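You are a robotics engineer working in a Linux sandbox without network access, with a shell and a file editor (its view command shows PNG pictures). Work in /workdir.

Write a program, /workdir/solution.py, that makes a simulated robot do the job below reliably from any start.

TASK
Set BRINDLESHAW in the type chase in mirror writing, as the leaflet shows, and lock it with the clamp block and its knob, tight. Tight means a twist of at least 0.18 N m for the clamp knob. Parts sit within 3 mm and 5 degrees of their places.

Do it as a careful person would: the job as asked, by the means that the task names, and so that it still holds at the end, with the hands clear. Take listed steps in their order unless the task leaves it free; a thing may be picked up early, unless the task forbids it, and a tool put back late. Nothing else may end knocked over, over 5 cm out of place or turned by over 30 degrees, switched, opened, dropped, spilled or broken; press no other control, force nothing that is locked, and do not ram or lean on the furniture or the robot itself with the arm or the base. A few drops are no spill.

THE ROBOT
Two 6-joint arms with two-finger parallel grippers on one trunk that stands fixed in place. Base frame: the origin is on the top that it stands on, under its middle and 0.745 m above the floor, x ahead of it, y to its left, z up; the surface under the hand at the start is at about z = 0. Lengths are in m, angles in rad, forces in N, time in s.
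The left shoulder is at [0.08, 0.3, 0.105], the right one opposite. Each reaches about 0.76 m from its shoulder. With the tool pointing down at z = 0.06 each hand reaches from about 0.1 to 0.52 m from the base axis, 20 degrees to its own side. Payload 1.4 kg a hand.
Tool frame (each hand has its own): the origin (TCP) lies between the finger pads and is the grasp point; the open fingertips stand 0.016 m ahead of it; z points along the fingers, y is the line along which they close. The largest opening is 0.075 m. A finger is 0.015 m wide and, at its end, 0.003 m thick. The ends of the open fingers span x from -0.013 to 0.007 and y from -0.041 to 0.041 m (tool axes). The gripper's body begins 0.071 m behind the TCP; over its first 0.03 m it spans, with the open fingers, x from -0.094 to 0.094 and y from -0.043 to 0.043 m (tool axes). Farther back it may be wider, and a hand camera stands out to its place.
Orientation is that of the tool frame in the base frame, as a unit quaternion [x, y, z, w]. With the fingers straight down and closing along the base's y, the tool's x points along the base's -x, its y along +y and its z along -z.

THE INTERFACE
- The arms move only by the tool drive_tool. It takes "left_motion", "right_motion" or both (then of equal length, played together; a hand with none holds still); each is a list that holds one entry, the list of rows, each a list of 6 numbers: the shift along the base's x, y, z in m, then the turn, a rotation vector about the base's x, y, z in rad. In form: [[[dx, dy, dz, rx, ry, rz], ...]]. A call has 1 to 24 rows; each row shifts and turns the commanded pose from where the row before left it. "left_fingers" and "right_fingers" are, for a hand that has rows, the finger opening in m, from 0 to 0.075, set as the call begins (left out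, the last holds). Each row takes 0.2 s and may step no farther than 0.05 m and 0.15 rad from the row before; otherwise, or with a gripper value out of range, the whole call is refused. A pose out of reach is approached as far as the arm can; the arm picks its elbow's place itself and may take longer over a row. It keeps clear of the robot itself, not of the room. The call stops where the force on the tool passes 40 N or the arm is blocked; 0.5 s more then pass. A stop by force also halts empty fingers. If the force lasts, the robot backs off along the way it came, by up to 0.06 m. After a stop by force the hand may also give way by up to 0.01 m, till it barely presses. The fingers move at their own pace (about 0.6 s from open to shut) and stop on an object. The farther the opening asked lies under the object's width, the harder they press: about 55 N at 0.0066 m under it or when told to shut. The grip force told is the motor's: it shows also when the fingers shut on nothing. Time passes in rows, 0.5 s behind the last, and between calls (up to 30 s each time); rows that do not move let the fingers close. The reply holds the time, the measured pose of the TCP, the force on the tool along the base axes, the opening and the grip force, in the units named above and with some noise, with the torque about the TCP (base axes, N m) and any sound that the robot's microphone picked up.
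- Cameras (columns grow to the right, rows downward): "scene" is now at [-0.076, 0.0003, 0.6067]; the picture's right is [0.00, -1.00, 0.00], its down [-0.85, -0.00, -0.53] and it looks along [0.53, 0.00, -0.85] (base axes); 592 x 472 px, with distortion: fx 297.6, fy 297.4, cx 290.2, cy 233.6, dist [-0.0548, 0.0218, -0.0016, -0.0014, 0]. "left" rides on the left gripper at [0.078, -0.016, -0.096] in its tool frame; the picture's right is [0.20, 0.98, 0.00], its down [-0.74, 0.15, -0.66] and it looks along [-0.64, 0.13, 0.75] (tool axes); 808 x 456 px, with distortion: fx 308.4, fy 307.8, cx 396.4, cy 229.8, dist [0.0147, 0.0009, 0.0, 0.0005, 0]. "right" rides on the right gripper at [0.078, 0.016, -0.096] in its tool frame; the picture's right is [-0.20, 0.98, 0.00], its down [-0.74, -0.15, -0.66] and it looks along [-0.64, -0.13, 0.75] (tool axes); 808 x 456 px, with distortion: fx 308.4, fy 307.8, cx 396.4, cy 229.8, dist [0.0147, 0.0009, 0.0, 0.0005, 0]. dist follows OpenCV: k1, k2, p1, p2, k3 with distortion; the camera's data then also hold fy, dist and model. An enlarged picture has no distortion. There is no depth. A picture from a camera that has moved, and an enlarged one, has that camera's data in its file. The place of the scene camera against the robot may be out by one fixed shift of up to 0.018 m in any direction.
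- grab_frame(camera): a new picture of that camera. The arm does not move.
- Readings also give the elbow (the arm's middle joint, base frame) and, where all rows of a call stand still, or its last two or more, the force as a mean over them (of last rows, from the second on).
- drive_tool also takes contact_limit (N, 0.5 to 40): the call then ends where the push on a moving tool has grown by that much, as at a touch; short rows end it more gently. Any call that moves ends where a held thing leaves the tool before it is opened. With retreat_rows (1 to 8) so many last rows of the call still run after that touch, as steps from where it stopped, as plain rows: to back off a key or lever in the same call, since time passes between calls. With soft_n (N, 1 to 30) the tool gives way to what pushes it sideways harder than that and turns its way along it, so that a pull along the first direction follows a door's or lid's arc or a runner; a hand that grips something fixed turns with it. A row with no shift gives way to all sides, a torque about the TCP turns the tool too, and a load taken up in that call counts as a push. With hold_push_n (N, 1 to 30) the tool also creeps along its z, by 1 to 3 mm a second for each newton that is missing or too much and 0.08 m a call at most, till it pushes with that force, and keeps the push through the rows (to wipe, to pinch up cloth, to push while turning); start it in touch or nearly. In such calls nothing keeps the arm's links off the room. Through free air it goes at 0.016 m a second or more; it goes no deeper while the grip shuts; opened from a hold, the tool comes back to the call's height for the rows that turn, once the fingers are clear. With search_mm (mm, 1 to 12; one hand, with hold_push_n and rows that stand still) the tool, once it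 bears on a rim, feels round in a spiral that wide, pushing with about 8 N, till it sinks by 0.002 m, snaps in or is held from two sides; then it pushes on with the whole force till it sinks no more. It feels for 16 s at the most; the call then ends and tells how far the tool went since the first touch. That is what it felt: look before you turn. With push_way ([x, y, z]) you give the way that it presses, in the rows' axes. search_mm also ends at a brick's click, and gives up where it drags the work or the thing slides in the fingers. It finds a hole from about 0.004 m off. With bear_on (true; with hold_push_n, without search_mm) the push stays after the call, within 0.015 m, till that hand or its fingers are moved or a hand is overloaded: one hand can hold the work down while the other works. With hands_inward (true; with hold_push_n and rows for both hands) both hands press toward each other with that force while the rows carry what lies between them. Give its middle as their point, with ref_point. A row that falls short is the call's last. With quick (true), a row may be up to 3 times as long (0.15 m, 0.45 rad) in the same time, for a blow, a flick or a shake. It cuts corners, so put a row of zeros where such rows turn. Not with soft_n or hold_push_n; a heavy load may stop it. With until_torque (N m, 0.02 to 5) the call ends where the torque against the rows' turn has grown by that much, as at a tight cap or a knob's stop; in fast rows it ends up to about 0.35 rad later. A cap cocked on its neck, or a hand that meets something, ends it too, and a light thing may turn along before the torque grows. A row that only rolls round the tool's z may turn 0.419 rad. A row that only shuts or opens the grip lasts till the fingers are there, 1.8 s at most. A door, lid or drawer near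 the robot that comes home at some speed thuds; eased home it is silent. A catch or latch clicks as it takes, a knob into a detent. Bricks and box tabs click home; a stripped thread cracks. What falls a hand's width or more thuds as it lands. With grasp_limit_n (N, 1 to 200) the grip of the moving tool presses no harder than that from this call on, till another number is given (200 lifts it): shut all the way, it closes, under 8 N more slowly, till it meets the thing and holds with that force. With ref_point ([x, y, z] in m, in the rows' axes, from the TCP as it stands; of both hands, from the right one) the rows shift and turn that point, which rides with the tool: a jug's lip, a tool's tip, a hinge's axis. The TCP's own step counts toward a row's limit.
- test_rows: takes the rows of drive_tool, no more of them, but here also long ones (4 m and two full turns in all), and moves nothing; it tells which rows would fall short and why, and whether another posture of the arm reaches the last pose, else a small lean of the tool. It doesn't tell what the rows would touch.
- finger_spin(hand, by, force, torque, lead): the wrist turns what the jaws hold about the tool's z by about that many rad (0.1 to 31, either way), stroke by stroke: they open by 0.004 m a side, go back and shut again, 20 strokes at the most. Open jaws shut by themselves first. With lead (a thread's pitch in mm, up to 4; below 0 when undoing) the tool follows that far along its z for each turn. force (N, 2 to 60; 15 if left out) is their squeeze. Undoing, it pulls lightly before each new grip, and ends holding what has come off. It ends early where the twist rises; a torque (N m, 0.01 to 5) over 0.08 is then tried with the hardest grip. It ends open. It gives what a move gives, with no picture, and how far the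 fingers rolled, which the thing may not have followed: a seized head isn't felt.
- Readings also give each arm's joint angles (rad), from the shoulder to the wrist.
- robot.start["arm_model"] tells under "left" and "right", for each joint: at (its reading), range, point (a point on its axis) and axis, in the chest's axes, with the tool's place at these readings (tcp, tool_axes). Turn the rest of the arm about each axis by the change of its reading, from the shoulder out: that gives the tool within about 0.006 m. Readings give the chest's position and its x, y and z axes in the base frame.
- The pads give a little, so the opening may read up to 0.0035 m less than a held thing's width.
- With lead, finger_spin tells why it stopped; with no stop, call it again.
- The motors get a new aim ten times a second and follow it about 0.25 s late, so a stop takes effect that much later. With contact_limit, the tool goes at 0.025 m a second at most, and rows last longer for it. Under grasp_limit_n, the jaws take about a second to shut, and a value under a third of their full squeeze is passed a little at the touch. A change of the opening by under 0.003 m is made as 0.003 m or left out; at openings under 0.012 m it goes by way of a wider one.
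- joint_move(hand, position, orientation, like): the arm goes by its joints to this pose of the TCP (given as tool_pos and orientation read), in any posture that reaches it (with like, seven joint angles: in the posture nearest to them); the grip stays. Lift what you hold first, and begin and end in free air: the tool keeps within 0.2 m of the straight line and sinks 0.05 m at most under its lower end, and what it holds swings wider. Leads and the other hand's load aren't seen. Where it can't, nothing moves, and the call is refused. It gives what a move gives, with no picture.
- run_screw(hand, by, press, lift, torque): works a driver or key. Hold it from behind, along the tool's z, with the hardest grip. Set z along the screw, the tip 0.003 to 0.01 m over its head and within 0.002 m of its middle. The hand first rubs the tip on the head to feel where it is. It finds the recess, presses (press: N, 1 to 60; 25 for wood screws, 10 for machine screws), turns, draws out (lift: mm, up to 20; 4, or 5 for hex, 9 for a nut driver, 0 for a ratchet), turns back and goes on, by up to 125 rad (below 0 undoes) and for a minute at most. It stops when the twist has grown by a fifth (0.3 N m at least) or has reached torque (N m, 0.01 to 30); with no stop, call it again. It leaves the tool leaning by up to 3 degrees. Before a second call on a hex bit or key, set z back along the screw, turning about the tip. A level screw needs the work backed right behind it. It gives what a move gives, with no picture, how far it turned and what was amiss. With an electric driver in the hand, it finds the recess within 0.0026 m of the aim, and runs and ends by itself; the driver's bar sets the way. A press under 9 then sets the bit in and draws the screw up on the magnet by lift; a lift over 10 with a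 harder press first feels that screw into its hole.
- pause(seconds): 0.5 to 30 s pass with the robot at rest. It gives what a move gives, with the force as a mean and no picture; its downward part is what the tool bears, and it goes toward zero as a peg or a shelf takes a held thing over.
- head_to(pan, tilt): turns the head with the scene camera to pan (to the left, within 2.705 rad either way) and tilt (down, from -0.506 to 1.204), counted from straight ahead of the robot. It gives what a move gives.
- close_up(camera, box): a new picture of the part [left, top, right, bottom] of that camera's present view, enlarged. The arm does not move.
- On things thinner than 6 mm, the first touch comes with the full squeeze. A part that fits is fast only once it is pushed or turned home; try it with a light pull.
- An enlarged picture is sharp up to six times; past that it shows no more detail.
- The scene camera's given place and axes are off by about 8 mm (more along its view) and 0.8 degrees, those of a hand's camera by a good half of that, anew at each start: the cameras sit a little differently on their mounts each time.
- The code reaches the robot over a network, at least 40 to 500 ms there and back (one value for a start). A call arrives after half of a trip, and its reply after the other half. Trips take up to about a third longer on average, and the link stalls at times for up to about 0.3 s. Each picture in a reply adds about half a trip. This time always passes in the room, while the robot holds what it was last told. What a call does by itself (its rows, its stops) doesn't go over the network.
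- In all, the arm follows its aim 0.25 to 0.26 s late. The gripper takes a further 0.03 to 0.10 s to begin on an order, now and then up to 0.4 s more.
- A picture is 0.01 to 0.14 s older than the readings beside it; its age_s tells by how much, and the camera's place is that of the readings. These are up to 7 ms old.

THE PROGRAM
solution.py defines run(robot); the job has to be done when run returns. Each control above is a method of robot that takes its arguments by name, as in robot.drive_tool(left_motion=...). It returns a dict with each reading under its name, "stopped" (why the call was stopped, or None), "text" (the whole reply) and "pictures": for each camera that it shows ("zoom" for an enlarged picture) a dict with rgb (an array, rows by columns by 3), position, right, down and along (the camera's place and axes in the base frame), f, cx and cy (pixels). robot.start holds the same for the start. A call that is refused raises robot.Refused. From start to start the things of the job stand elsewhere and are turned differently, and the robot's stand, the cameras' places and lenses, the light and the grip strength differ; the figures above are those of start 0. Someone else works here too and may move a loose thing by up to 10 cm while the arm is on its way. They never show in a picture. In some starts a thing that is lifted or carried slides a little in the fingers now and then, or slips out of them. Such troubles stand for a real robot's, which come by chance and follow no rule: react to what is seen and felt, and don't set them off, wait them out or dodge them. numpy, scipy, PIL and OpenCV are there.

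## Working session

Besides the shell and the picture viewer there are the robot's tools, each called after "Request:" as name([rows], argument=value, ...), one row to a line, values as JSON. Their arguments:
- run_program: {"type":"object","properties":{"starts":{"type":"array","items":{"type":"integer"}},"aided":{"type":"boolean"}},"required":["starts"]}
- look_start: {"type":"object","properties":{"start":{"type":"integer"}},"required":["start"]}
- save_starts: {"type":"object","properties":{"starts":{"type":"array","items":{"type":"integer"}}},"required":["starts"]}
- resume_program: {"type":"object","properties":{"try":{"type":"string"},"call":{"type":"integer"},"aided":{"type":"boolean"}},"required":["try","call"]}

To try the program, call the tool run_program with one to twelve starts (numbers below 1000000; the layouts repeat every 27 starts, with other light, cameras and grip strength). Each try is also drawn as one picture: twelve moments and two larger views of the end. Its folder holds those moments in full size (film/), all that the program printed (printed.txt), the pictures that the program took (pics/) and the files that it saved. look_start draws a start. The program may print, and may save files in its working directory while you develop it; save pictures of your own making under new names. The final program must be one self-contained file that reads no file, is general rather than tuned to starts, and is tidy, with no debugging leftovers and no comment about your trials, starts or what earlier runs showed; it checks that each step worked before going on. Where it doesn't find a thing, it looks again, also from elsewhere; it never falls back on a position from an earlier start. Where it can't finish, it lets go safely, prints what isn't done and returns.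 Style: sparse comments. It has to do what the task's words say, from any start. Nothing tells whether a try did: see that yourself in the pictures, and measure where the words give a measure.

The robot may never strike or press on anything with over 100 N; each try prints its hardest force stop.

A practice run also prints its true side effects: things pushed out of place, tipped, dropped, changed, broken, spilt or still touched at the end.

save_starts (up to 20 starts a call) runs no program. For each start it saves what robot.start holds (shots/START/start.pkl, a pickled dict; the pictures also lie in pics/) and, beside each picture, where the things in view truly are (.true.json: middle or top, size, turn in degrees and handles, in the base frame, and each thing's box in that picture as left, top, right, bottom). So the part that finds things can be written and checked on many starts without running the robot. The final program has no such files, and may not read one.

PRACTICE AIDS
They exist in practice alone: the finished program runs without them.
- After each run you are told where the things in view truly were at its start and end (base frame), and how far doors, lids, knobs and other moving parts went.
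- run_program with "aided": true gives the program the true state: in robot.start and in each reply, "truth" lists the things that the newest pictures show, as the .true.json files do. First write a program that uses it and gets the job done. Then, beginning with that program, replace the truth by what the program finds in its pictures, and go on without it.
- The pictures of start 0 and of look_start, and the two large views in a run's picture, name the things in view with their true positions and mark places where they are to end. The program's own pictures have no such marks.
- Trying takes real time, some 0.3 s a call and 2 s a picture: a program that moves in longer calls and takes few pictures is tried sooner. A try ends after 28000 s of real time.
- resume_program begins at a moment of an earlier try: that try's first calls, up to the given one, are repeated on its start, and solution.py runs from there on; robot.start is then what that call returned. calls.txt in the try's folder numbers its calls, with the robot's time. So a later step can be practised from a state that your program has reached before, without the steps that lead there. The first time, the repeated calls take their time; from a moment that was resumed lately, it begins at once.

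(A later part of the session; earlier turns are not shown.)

View /workdir/v/a.png

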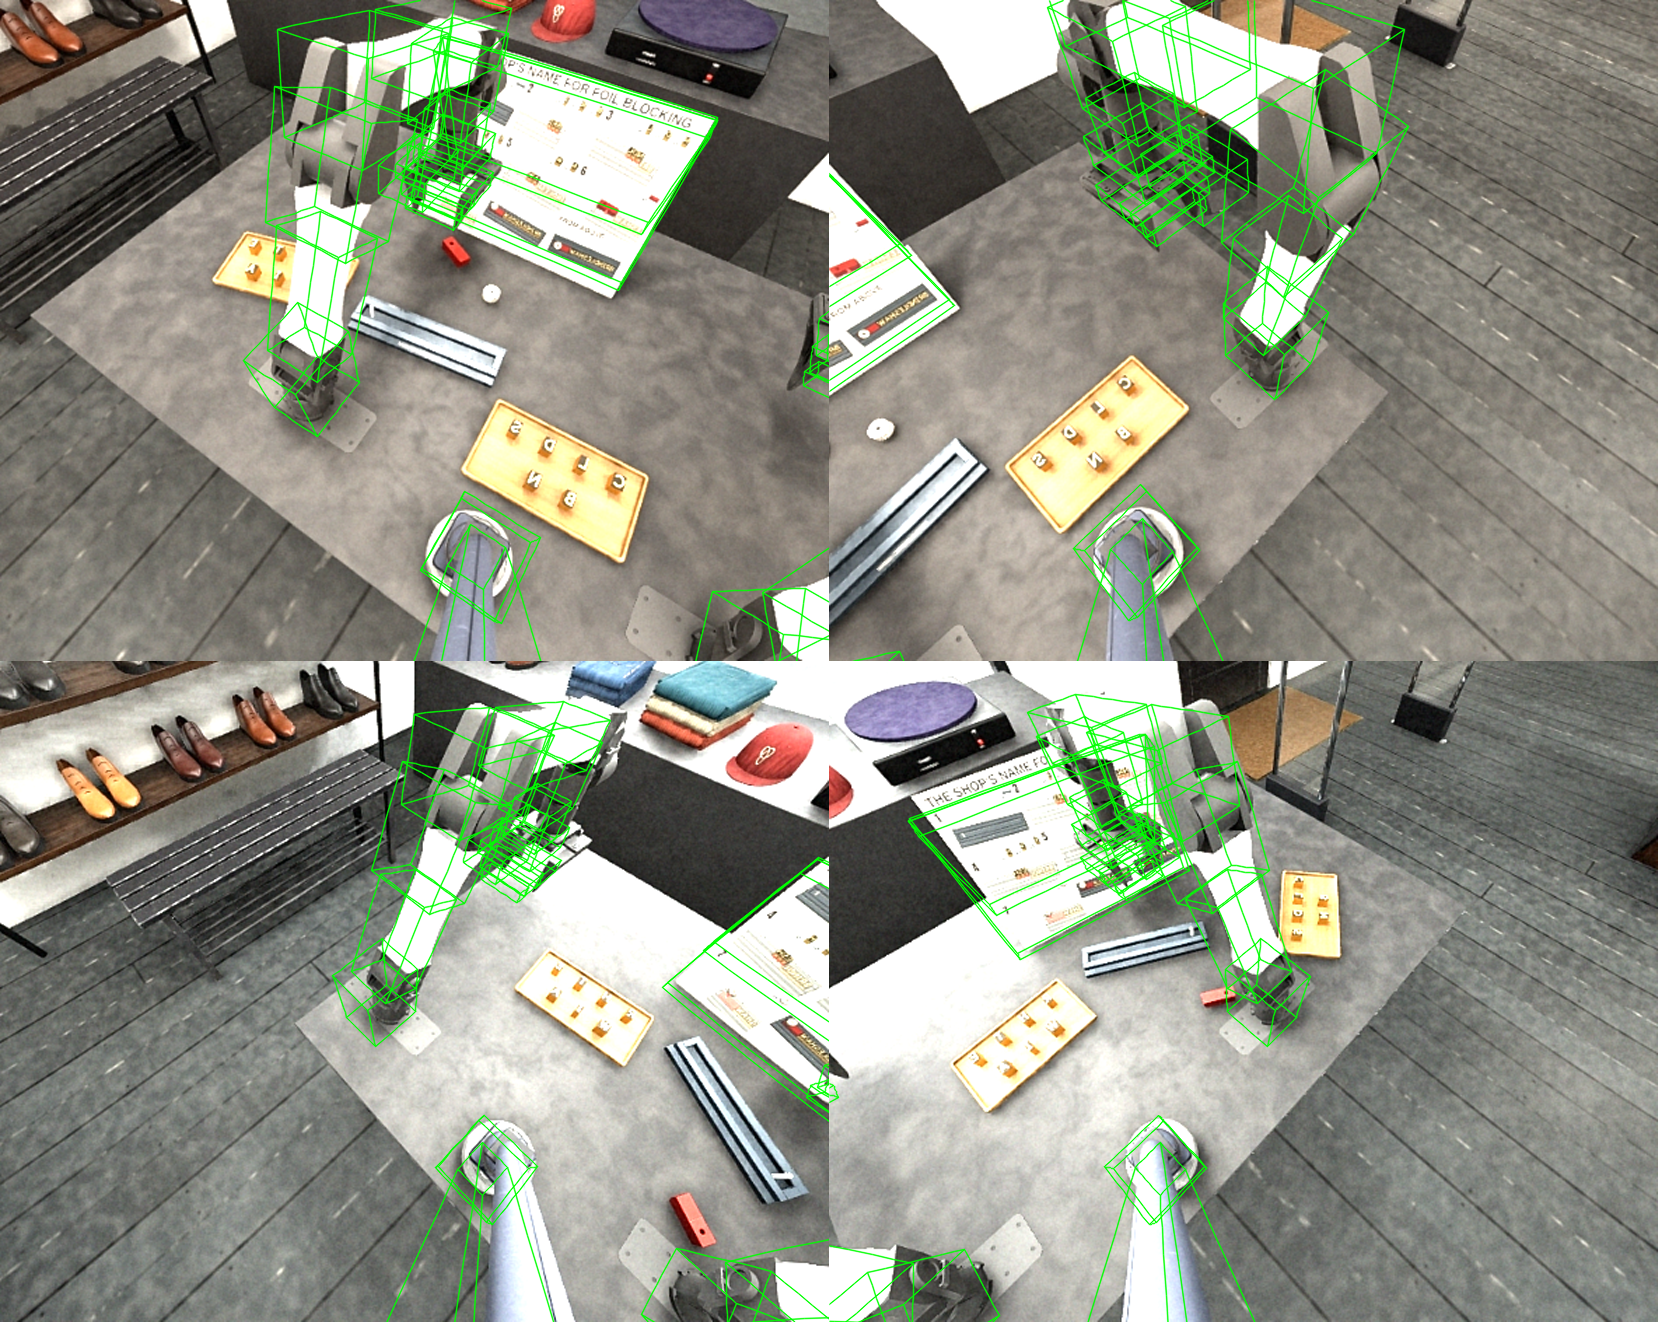

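```bash
cd /workdir && ls . src runs && cat src/kin.py src/view.py src/track.py
```

```text
.:
an1.pkl
an1.py
an2.py
an3.py
an4.py
an5.py
an6.py
an7.py
an8.py
an9.py
calib0.py
calib1.py
calib2.py
calib3.py
calib4.py
calib5.py
calib6.py
calib7.py
calib8.py
devutil.py
feas.py
lay.py
mont.py
pics
plot.py
runs
shots
solution.py
src
start0
t1.py
v

runs:
002_start0
003_start0
004_start0
005_start0
006_start17
006_start3
006_start8
007_start17
007_start3
008_start3
009_start17
009_start3
010_start27
010_start28
010_start29
010_start30
010_start31
010_start32
010_start33
010_start34
010_start35
010_start36
010_start38
010_start39

src:
devlog.py
e1.py
e2.py
e3.py
e4.py
e5.py
e6.py
e7.py
exparm.py
kin.py
models.py
solids.py
track.py
view.py
world.py
import math
from collections import namedtuple
from functools import lru_cache

import cv2
import numpy as np
from scipy.ndimage import gaussian_filter1d, maximum_filter1d
from scipy.spatial.transform import Rotation

SIDE = {"left": 1.0, "right": -1.0}
SHOULDER_R, SHOULDER_Z = 0.02, 0.105
UPPER, FORE, FORE_BEND, WRIST = 0.264, 0.25224, 0.2402, 0.0739
TCP_X, TCP_Z = 0.0441, 0.1663
Q_LOW = np.array([-2.583, -1.535, 0.26, -1.535, 0.035, -2.059])
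Q_HIGH = np.array([3.019, 2.059, 3.054, 1.535, 3.106, 2.059])


def rot(v):
    return cv2.Rodrigues(np.asarray(v, float))[0]


def rotvec(m):
    return Rotation.from_matrix(m[:3, :3]).as_rotvec()


def pose(p=(0, 0, 0), r=(0, 0, 0)):
    t = np.eye(4)
    t[:3, :3] = r if np.ndim(r) == 2 else rot(r)
    t[:3, 3] = p
    return t


def inv(t):
    return pose(-t[:3, :3].T @ t[:3, 3], t[:3, :3].T)


def apply(t, p):
    return np.asarray(p, float) @ t[:3, :3].T + t[:3, 3]


def chain(hand, q):
    s = SIDE[hand]
    base = pose((0.06, 0.3 * s, SHOULDER_Z), (0, 0, -s * q[0]))
    upper = base @ pose((SHOULDER_R, 0, 0), (0, q[1], 0))
    fore = upper @ pose((0, 0, UPPER), (0, q[2], 0))
    wrist = fore @ pose((-FORE * math.sin(FORE_BEND), 0, FORE * math.cos(FORE_BEND)), (0, q[3], 0))
    swing = wrist @ pose((0, 0, WRIST), (-s * (q[4] - math.pi / 2), 0, 0))
    roll = swing @ pose(r=(0, 0, -s * q[5]))
    return base, upper, fore, wrist, swing, roll, roll @ pose((TCP_X, 0, TCP_Z))


def forward(hand, q):
    return chain(hand, q)[-1]


def inverse(hand, t):
    s = SIDE[hand]
    w = apply(t, (-TCP_X, 0, -TCP_Z)) - (0.06, 0.3 * s, SHOULDER_Z)
    heading = math.atan2(w[1], w[0])
    m = rot((0, 0, -heading)) @ t[:3, :3]
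    pitch = math.atan2(m[0, 2], m[2, 2]) % (2 * math.pi)
    swing = -math.asin(np.clip(m[1, 2], -1, 1))
    roll = math.atan2(m[1, 0], m[1, 1])
    r = math.hypot(w[0], w[1]) - SHOULDER_R - WRIST * math.sin(pitch)
    z = w[2] - WRIST * math.cos(pitch)
    c = (r * r + z * z - UPPER ** 2 - FORE ** 2) / (2 * UPPER * FORE)
    if abs(c) >= 1:
        return None
    bend = math.acos(c)
    lift = math.atan2(r, z) - math.atan2(FORE * math.sin(bend), UPPER + FORE * c)
    elbow = bend + FORE_BEND
    return np.array([-s * heading, lift, elbow, pitch - lift - elbow, math.pi / 2 - s * swing, -s * roll])


class View:
    """A picture with its camera; `eye` maps camera axes to the frame it is used in."""

    def __init__(self, pic, eye=None):
        self.rgb = np.asarray(pic["rgb"], np.float32)
        self.h, self.w = self.rgb.shape[:2]
        self.f = np.array([pic["f"], pic.get("fy", pic["f"])])
        self.c = np.array([pic["cx"], pic["cy"]])
        self.dist = np.array(pic.get("dist", np.zeros(5)), float)
        u, _, v = np.linalg.svd(np.column_stack([pic["right"], pic["down"], pic["along"]]))
        self.eye = pose(pic["position"], u @ v) if eye is None else eye
        self.root = np.sqrt(self.rgb + 8)
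        self.grain = 0.06
        self.hidden = None

    def pixels(self, p):
        z = np.maximum(p[..., 2], 1e-3)
        x, y = p[..., 0] / z, p[..., 1] / z
        k1, k2, p1, p2 = self.dist[:4]
        r = np.minimum(x * x + y * y, 4.0)
        g = 1 + k1 * r + k2 * r * r
        return np.stack([x * g + 2 * p1 * x * y + p2 * (r + 2 * x * x),
                         y * g + p1 * (r + 2 * y * y) + 2 * p2 * x * y], -1) * self.f + self.c

    def project(self, p):
        return self.pixels(apply(inv(self.eye), p))

    def rays(self, uv):
        k = np.array([[self.f[0], 0, self.c[0]], [0, self.f[1], self.c[1]], [0, 0, 1]])
        xy = cv2.undistortPoints(np.asarray(uv, float).reshape(-1, 1, 2), k, self.dist).reshape(-1, 2)
        return np.column_stack([xy, np.ones(len(xy))]) @ self.eye[:3, :3].T

    def on_level(self, uv, z):
        d = self.rays(uv)
        return self.eye[:3, 3] + d * ((z - self.eye[2, 3]) / np.minimum(d[:, 2], -1e-3))[:, None]

    def inside(self, uv, margin=0.0):
        u, v = uv[..., 0], uv[..., 1]
        return (u > margin) & (u < self.w - 1 - margin) & (v > margin) & (v < self.h - 1 - margin)

    def sample(self, uv, image=None):
        uv = np.asarray(uv, np.float32)
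        return cv2.remap(self.rgb if image is None else image, uv[..., 0], uv[..., 1], cv2.INTER_LINEAR)

    def rectify(self, frame, xs, ys, z=0.0, image=None):
        x, y = np.meshgrid(xs, ys)
        return self.sample(self.project(apply(frame, np.stack([x, y, np.full_like(x, z)], -1))), image)


# Edge samples are rows of (point, tangent, colour change to the tangent's left; zeros for any change).
def edge(a, b, step, change=(0, 0, 0), trim=0.0008):
    a, b = np.asarray(a, float), np.asarray(b, float)
    length = np.linalg.norm(b - a)
    n = max(int((length - 2 * trim) / step), 0) + 1
    way = (b - a) / length
    s = (np.arange(n) + 0.5) / n * (length - 2 * trim) + trim
    return np.column_stack([a + s[:, None] * way, np.tile(np.r_[way, change], (n, 1))])


def shadowed(points, eye, boxes):
    hit = np.zeros(len(points), bool)
    for frame, low, high in boxes:
        back = inv(frame)
        p = apply(back, points)
        d = apply(back, eye) - p
        d[np.abs(d) < 1e-9] = 1e-9
        a, b = (np.asarray(low) - p) / d, (np.asarray(high) - p) / d
        near, far = np.minimum(a, b).max(1), np.maximum(a, b).min(1)
        hit |= (near < far) & (far > 0) & (near < 1)
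    return hit


def shifted(t, d, pivot):
    """The pose t after a small shift and turn d, in its own axes and about pivot."""
    m = rot(d[3:])
    return t @ pose(d[:3] + pivot - m @ pivot, m)


def difference(a, b, pivot):
    d = inv(a) @ b
    return np.r_[apply(d, pivot) - pivot, rotvec(d)]


class Scan:
    """Edge strength across each model edge, and how the edges move with the pose."""
    STEP = 0.5

    def __init__(self, view, model, t, pivot, cov, widest):
        seen = inv(view.eye) @ t
        e = model(inv(seen)[:3, 3])
        p = apply(seen, e[:, :3])
        uv = view.pixels(p)
        keep = view.inside(uv, 4) & (p[:, 2] > 0.03)
        if view.hidden is not None:
            keep &= view.sample(uv[None], view.hidden)[0] < 0.5
        e, p, uv = e[keep], p[keep], uv[keep]
        self.count, self.edges, self.uv = len(e), e, uv
        if not self.count:
            return
        grad = np.stack([view.pixels(p + 1e-5 * seen[:3, k]) - uv for k in range(3)], -1) / 1e-5
        along = np.einsum("nik,nk->ni", grad, e[:, 3:6])
        along /= np.linalg.norm(along, axis=1, keepdims=True) + 1e-9
        self.normal = np.column_stack([along[:, 1], -along[:, 0]])
        g = np.einsum("ni,nik->nk", self.normal, grad)
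        self.jac = np.column_stack([g, np.cross(e[:, :3] - pivot, g)])
        spread = np.sqrt(np.einsum("ni,ij,nj->n", self.jac, cov, self.jac))
        self.half = int(np.clip(3 * np.percentile(spread, 80), 3, widest) / self.STEP) + 4
        s = np.arange(-self.half, self.half + 1) * self.STEP
        line = uv[:, None] + self.normal[:, None] * s[:, None]
        colour = sum(view.sample(line + along[:, None] * k, view.root) for k in (-1.5, 0, 1.5)) / 3
        change = gaussian_filter1d(colour, 1.6, axis=1, order=1, mode="nearest") / self.STEP
        signed = np.maximum(np.einsum("nsc,nc->ns", change, e[:, 6:9]), 0)
        self.strength = np.where(e[:, 6:9].any(1)[:, None], signed, np.linalg.norm(change, axis=2) / 1.7)
        self.strength *= view.inside(line, 2)
        a, b, c = self.strength[:, :-2], self.strength[:, 1:-1], self.strength[:, 2:]
        self.peak = np.where((b > a) & (b >= c), b * b / (b * b + view.grain ** 2), 0)
        self.peak[self.peak < 0.25] = 0
        self.offset = s[1:-1] + self.STEP * 0.5 * (a - c) / np.minimum(a - 2 * b + c, -1e-6)
        self.peak *= np.sqrt(b / (maximum_filter1d(b, 11, axis=1) + 1e-6))

    def field(self, blur):
        s = (np.arange(self.peak.shape[1]) - self.half + 1) * self.STEP
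        out = np.zeros_like(self.peak)
        rows = np.arange(self.count)
        for j in np.argsort(-self.peak, axis=1)[:, :8].T:
            bump = np.exp(-0.5 * ((s - self.offset[rows, j][:, None]) / blur) ** 2)
            out = np.maximum(out, self.peak[rows, j][:, None] * bump)
        return out

    def score(self, field, d):
        j = np.rint(d @ self.jac.T / self.STEP).astype(int) + self.half - 1
        return field[np.arange(self.count), np.clip(j, 0, field.shape[1] - 1)].sum(1)

    def match(self, d, blur):
        miss = self.offset - (self.jac @ d)[:, None]
        w = self.peak * np.exp(-0.5 * np.minimum((miss / blur) ** 2, 60))
        j = w.argmax(1)
        rows = np.arange(self.count)
        return miss[rows, j], w[rows, j]


Fit = namedtuple("Fit", "pose info support count")


def track(views, model, t, cov, pivot=(0, 0, 0), widest=30, rounds=3):
    """Fits a model's edges to pictures, from the pose t with covariance cov."""
    pivot = np.asarray(pivot, float)
    rng = np.random.default_rng(0)
    first, prior, open_cov = t, np.linalg.inv(cov), cov
    for turn in range(rounds):
        scans = [s for s in (Scan(v, model, t, pivot, open_cov, widest) for v in views) if s.count]
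        count = sum(s.count for s in scans)
        if count < 8:
            return Fit(first, np.zeros((6, 6)), 0.0, count)
        gone = difference(first, t, pivot)
        worth = min(1.0, 40 / count)
        best, cloud = np.zeros(6), open_cov
        for _ in range(7):
            spread = np.median(np.concatenate([np.einsum("ni,ij,nj->n", s.jac, cloud, s.jac) for s in scans])) ** 0.5
            if spread < 0.7:
                break
            d = best + rng.standard_normal((700, 6)) @ np.linalg.cholesky(cloud).T
            d[0] = best
            value = worth * sum(s.score(s.field(max(0.9, 0.35 * spread)), d) for s in scans)
            value -= 0.15 * np.einsum("ni,ij,nj->n", d + gone, prior, d + gone)
            top = d[np.argsort(-value)[:30]]
            best = top[:4].mean(0)
            cloud = 0.85 * (top - best).T @ (top - best) / len(top) + 0.1 * cloud
        if turn < rounds - 1:
            fields = [s.field(1.0) for s in scans]
            steps = np.linspace(-3, 3, 121)[:, None]
            for way in np.diag(np.sqrt(np.diag(open_cov))):
                d = best + steps * way
                value = worth * sum(s.score(f, d) for s, f in zip(scans, fields))
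                best = d[np.argmax(value - 0.15 * np.einsum("ni,ij,nj->n", d + gone, prior, d + gone))]
        for blur in (2.0, 1.5, 1.2, 1.0, 0.8, 0.8):
            info, pull, support = np.zeros((6, 6)), np.zeros(6), 0.0
            for s in scans:
                miss, w = s.match(best, blur)
                info += (s.jac.T * w) @ s.jac * worth / 0.25
                pull += s.jac.T @ (w * miss) * worth / 0.25
                support += w.sum()
            best = best + np.linalg.solve(info + prior, pull - prior @ (best + gone))
        t = shifted(t, best, pivot)
        open_cov = np.linalg.inv(info / 300 + prior) + 0.15 * np.diag(np.diag(cov)) * (turn == 0)
    return Fit(t, info, support / count, count)
```

```bash
cd /workdir && cat src/models.py src/solids.py
```

```text
# Part frames: origin under the middle, x along the line of type (away from the stud), z up.
MM = 0.001
DEPTH, SHOULDER, FACE = 21.0 * MM, 21.2 * MM, 23.6 * MM
WIDTH = {c: w * MM for c, w in dict(B=13.7, R=14.4, I=9.6, N=15.8, D=15.3, L=12.7, E=13.2, S=14.2, H=15.0,
                                    A=17.5, W=21.0, T=15.0, C=16.2).items()}
GLYPHS = {
    "B": "0,83 -18,78 -34,67 -43,52 -45,30 -42,21 -33,6 -47,-8 -53,-26 -53,-39 -44,-62 -31,-75 -16,-81 -4,-83 53,-83"
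         " 53,83|-22,-18 -10,-10 27,-9 27,-57 -8,-57 -19,-51 -27,-36|-16,48 -4,57 27,57 27,17 -4,17 -15,25 -19,38",
    "R": "57,83 -6,83 -24,75 -39,62 -49,40 -49,26 -46,14 -34,-4 -16,-16 -57,-83 -27,-83 11,-19 31,-19 31,-83 57,-83"
         "|-18,47 -5,57 31,57 31,7 0,7 -14,13 -23,30",
    "I": "-33,83 -33,57 -13,57 -13,-57 -33,-57 -33,-83 33,-83 33,-57 13,-57 13,57 33,57 33,83",
    "N": "-63,83 -63,-83 -43,-83 37,30 37,-83 63,-83 63,83 43,83 -37,-30 -37,83",
    "D": "-20,73 -36,61 -47,47 -58,24 -61,0 -58,-24 -47,-47 -36,-61 -20,-73 -2,-81 16,-83 61,-83 61,83 16,83 -2,81"
         "|35,57 35,-57 6,-56 -10,-49 -26,-33 -35,-8 -35,8 -26,33 -10,49 6,56",
    "L": "48,83 22,83 22,-57 -48,-57 -48,-83 48,-83",
    "E": "-51,83 -51,57 25,57 25,16 -36,16 -36,-10 25,-10 25,-57 -51,-57 -51,-83 51,-83 51,83",
    "S": "0,83 -16,81 -32,74 -53,56 -35,37 -18,52 0,57 18,52 28,40 28,30 17,17 -16,11 -33,3 -45,-6 -52,-19 -56,-36"
         " -52,-51 -42,-66 -31,-75 -16,-81 0,-83 16,-81 32,-74 53,-56 35,-37 18,-52 0,-57 -18,-52 -28,-40 -28,-30"
         " -17,-17 16,-11 33,-3 45,6 52,19 56,36 52,51 42,66 31,75 16,81",
    "H": "-59,83 -59,-83 -33,-83 -33,-13 33,-13 33,-83 59,-83 59,83 33,83 33,13 -33,13 -33,83",
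    "A": "-14,83 -72,-83 -45,-83 -30,-41 30,-41 45,-83 72,-83 14,83|0,44 21,-15 -21,-15",
    "W": "90,83 63,83 38,-26 8,76 -8,76 -38,-26 -63,83 -90,83 -51,-83 -28,-83 0,11 28,-83 51,-83",
    "T": "-59,83 -59,57 -13,57 -13,-83 13,-83 13,57 59,57 59,83",
    "C": "-10,83 -36,78 -67,57 -53,36 -25,54 -9,57 9,53 22,44 34,29 40,10 40,-10 34,-29 22,-44 9,-53 -9,-57 -25,-54"
         " -53,-36 -67,-57 -36,-78 -10,-83 17,-78 41,-62 58,-41 66,-14 66,14 58,41 41,62 17,78",
}
CHASE_END, CHASE_SIDE, FLOOR = 124.5 * MM, 34.9 * MM, 12.4 * MM
WALL_TOP, WALL_OUT, WALL_IN, BEVEL, CHANNEL_END = 22.4 * MM, 23.07 * MM, 10.95 * MM, 1.2 * MM, 113.42 * MM
STUD_X, STUD_TOP, STUD_R = -97.5 * MM, 39.75 * MM, 3.0 * MM
BLOCK, HOLE_X, HOLE_R = np.array([60.0, 21.0, 20.7]) * MM, -15.05 * MM, 3.65 * MM
KNOB_R, KNOB_ROOT, KNOB_BORE, KNOB_TEETH = 14.5 * MM, 13.45 * MM, 3.43 * MM, 24
KNOB_NECK, KNOB_H = 6.0 * MM, 18.0 * MM

ANY, DARKER, WARMER = (0, 0, 0), (-0.33, -0.34, -0.33), (0.8, 0, -0.6)
OFF_BLUE, OFF_RED, OFF_BRASS = (0.3, 0, -1.1), (-0.8, 0.4, 0), (-0.6, -0.2, 0.8)


def clockwise(xy):
    xy = np.asarray(xy, float)
    return xy if (xy[:, 0] * np.roll(xy[:, 1], -1) - xy[:, 1] * np.roll(xy[:, 0], -1)).sum() < 0 else xy[::-1]


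def loop(xy, z, step, change, trim=0.0008):
    p = np.column_stack([xy, np.full(len(xy), z)])
    return np.vstack([edge(a, b, step, change, min(trim, 0.3 * np.linalg.norm(b - a)))
                      for a, b in zip(p, np.roll(p, -1, 0))])


def oblong(a, b):
    return np.array([(a, b), (a, -b), (-a, -b), (-a, b)])


def ring(x, radius, n):
    a = -2 * math.pi * np.arange(n) / n
    return np.column_stack([x + radius * np.cos(a), radius * np.sin(a)])


def faces_eye(e, eye):
    return (eye[1] - e[:, 1]) * e[:, 3] - (eye[0] - e[:, 0]) * e[:, 4] > 0


def box_edges(size, eye, step, outline, crease):
    """Edges of a box on the origin: outline(face) and crease(face, neighbour) give their colour change."""
    half, middle, out = np.asarray(size) / 2, np.array([0, 0, size[2] / 2]), []
    faces = [(k, s) for k in range(3) for s in (1, -1)]
    shown = {(k, s): s * (eye[k] - middle[k]) - half[k] > 0.04 * np.linalg.norm(eye) for k, s in faces}
    for k, s in (f for f in faces if shown[f]):
        for j, u in (f for f in faces if f[0] != k):
            change = crease((k, s), (j, u)) if shown[j, u] else outline((k, s))
            if change is not None:
                way = np.cross(u * np.eye(3)[j], s * np.eye(3)[k])
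                centre = middle + (s * np.eye(3)[k] + u * np.eye(3)[j]) * half
                out.append(edge(centre - way * half, centre + way * half, step, change))
    return np.vstack(out) if out else np.zeros((0, 9))


@lru_cache(None)
def glyph(letter):
    parts = [np.array([p.split(",") for p in part.split()], float) * 0.1 * MM for part in GLYPHS[letter].split("|")]
    return [clockwise(p)[::-1 if k else 1] for k, p in enumerate(parts)]


@lru_cache(None)
def glyph_ink(letter):
    ink = np.zeros((260, 260), np.uint8)
    cv2.fillPoly(ink, [np.rint((p / MM * 10 + 130) * 8).astype(np.int32) for p in glyph(letter)], 1, shift=3)
    return ink


@lru_cache(None)
def glyph_rim(letter):
    return np.vstack([loop(p, FACE, 1.8 * MM, DARKER, 0.5 * MM) for p in glyph(letter)])


def letter_edges(letter, eye):
    size = (WIDTH[letter], DEPTH, SHOULDER)
    body = box_edges(size, eye, 1.8 * MM, lambda f: WARMER if f == (2, 1) else OFF_BRASS,
                     lambda f, g: WARMER if f == (2, 1) else None)
    if eye[2] < FACE + 0.2 * np.linalg.norm(eye):
        return body
    rim = glyph_rim(letter).copy()
    rim[faces_eye(rim, eye), 2] = SHOULDER
    e = np.vstack([rim, body])
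    # Keep the samples whose outer side is not covered by the raised letter.
    p = e[:, :3] + 0.35 * MM * np.column_stack([-e[:, 4], e[:, 3], np.zeros(len(e))])
    free = np.ones(len(e), bool)
    for z in np.linspace(SHOULDER, FACE, 4):
        q = p + (eye - p) * ((z - p[:, 2]) / (eye[2] - p[:, 2]))[:, None]
        j = np.clip(np.rint(q[:, :2] / MM * 10 + 130).astype(int), 0, 259)
        free &= glyph_ink(letter)[j[:, 1], j[:, 0]] == 0
    return e[free]


def block_edges(eye):
    e = box_edges(BLOCK, eye, 2.5 * MM, lambda f: OFF_RED, lambda f, g: ANY if f > g else None)
    if min(eye[2], BLOCK[2] - eye[2]) > 0:
        return e
    above = eye[2] > 0
    return np.vstack([e, loop(ring(HOLE_X, HOLE_R, 20)[::-1 if above else 1], BLOCK[2] * above, 1, (-1, 0, 0))])


def post_edges(x, radius, low, high, eye, step):
    way = np.array([eye[0] - x, eye[1], 0]) / (math.hypot(eye[0] - x, eye[1]) + 1e-9)
    side = np.array([-way[1], way[0], 0]) * radius
    a, b = np.array([x, 0, low]), np.array([x, 0, high])
    return np.vstack([edge(b + side, a + side, step, DARKER), edge(a - side, b - side, step, DARKER)])


def knob_edges(eye):
    star = ring(0, 1.0, 2 * KNOB_TEETH) * np.tile([KNOB_R, KNOB_ROOT], KNOB_TEETH)[:, None]
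    top, foot = loop(star, KNOB_H, 1, DARKER), loop(star, KNOB_NECK, 1, DARKER)
    toward = eye[:2] / (np.linalg.norm(eye[:2]) + 1e-9)
    foot = foot[faces_eye(foot, eye) & (foot[:, :2] @ toward > 0.6 * KNOB_R)]
    return np.vstack([top, foot, loop(ring(0, KNOB_BORE, 20)[::-1], KNOB_H, 1, DARKER)])


def stud_edges(eye, low=FLOOR):
    return np.vstack([post_edges(STUD_X, STUD_R * 0.95, low + MM, STUD_TOP - MM, eye, 1.5 * MM),
                      loop(ring(STUD_X, 2 * MM, 10), STUD_TOP, 1, ANY)])


@lru_cache(None)
def chase_rims():
    def rim(a, b, z, change, inward=False):
        c = oblong(a, b)[::-1 if inward else 1]
        return np.vstack([edge((*p, z), (*q, z), 1.6 * MM if p[0] == q[0] else 5 * MM, change)
                          for p, q in zip(c, np.roll(c, -1, 0))])
    base = rim(CHASE_END, CHASE_SIDE, FLOOR, OFF_BLUE)
    return (base[np.abs(base[:, 1]) > WALL_OUT + MM], rim(CHASE_END, WALL_OUT, WALL_TOP, OFF_BLUE),
            rim(CHANNEL_END + BEVEL, WALL_IN + BEVEL, WALL_TOP, ANY, True),
            rim(CHANNEL_END, WALL_IN, WALL_TOP - BEVEL, DARKER, True))


def chase_edges(eye):
    base, wall, upper, lower = chase_rims()
    walls = [(np.eye(4), (-CHASE_END, -WALL_OUT - MM, FLOOR), (CHASE_END, WALL_OUT + MM, WALL_TOP))]
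    bevel = np.column_stack([-lower[:, 4], lower[:, 3], np.ones(len(lower))])
    return np.vstack([base[~shadowed(base[:, :3], eye, walls)], wall, upper,
                      lower[((eye - lower[:, :3]) * bevel).sum(1) > 0], stud_edges(eye)])


# A finger in the tool frame, y counted outward from its pad.
TIP, PAD_FRONT, PAD_BACK, BACK_SLOPE = 15.5 * MM, 5.3 * MM, -5.1 * MM, 0.84
FINGER_HULLS = np.array([
    [(6.5, -0.3, 15.8), (6.5, 3.2, 15), (-5.3, -0.3, 15.6), (-5.3, 3.2, 15), (6.5, 0, -8), (6.5, 7.3, -8),
     (-25, 0, -8), (-25, 8, -8)],
    [(6.5, 0, -8), (6.5, 7.3, -8), (-25, 0, -8), (-25, 8, -8), (7, 0, -64), (7, 26, -56), (-62, 0, -52),
     (-62, 30, -56)]]) * MM


def nominal_lens(hand):
    s = SIDE[hand]
    along, right = np.array([-0.6432, 0.1332 * s, 0.7540]), np.array([0.2026 * s, 0.9793, 0])
    u, _, v = np.linalg.svd(np.column_stack([right, np.cross(along, right), along]))
    return pose((0.0783, -0.0162 * s, -0.0961), u @ v)


def finger_edges(opening):
    lines = (((6.4, 3.17, 12.5), (6.4, 5.9, -2.7), 1.1), ((-4.3, 0.03, 15.3), (4.5, 0.03, 15.5), 1.5),
             ((-21.3, 0.03, -4.0), (-6.7, 0.03, 13.2), 2.2), ((6.4, 1.2, 14.65), (6.4, 2.8, 14.65), 0.5))
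    return np.vstack([edge(*[np.array((x * MM, s * (opening / 2 + y * MM), z * MM)) for x, y, z in (a, b)],
                           step * MM, ANY, 0) for a, b, step in lines for s in (1, -1)])


def finger_mask(view, opening):
    """What the gripper hides in a view whose eye is given in the tool frame."""
    mask = np.zeros((view.h, view.w), np.float32)
    shapes = [hull * (1, s, 1) + (0, s * opening / 2, 0) for hull in FINGER_HULLS for s in (1, -1)]
    shapes.append(np.array([(x, y, z) for x in (-0.09, 0.012) for y in (-0.06, 0.06) for z in (-0.056, -0.08)]))
    for shape in shapes:
        cv2.fillConvexPoly(mask, cv2.convexHull(np.rint(view.project(shape)).astype(np.int32)), 1.0)
    return cv2.dilate(mask, np.ones((7, 7)))


# Solids are boxes (frame, low corner, high corner).
CARD_WIDTH, CARD_FOOT, CARD_HEIGHT = 0.42, 0.0965, 0.265
CARD_SLANT, CARD_LEAN = math.hypot(CARD_FOOT, CARD_HEIGHT), math.atan2(CARD_FOOT, CARD_HEIGHT)
CARD_FACE = pose((0, -CARD_FOOT, 0), (-CARD_LEAN, 0, 0))
MAST = [(np.eye(4), (-0.05, -0.05, 0), (0.05, 0.05, 0.045)),
        (pose(r=(0, -0.3, 0)), (-0.028, -0.025, 0), (0.028, 0.025, 0.52))]
LINKS = ((0, (-0.045, -0.04, -0.105), (0.055, 0.04, 0.04)),
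         (1, (-0.036, -0.04, 0), (0.036, 0.04, 0.17)),
         (1, (-0.04, -0.052, 0.17), (0.04, 0.052, 0.30)),
         (2, (-0.09, -0.045, -0.03), (0.0, 0.045, 0.10)),
         (2, (-0.092, -0.038, 0.10), (-0.028, 0.038, 0.275)),
         (3, (-0.035, -0.04, 0), (0.065, 0.04, 0.10)),
         (6, (-0.078, -0.034, -0.15), (-0.01, 0.034, -0.08)),
         (6, (-0.094, -0.045, -0.101), (0.01, 0.045, -0.06)),
         (6, (0.01, -0.034, -0.122), (0.1, 0.034, -0.078)))


def card_solids(t):
    return [(t @ pose(r=(0, 0, a)) @ CARD_FACE, (-CARD_WIDTH / 2, 0, 0), (CARD_WIDTH / 2, 0.03, CARD_SLANT))
            for a in (0, math.pi)]


def arm_solids(hand, q, opening):
    frames = chain(hand, q)
    side = opening / 2
    return [(frames[k], low, high) for k, low, high in LINKS] + [
        (frames[6], (-0.062, -side - 0.028, -0.06), (0.007, side + 0.028, -0.035)),
        (frames[6], (-0.04, -side - 0.016, -0.035), (0.007, side + 0.016, -0.008)),
        (frames[6], (-0.018, -side - 0.007, -0.008), (0.007, side + 0.007, 0.016))]


def grown(solids, by):
    return [(frame, np.subtract(low, by), np.add(high, by)) for frame, low, high in solids]
```

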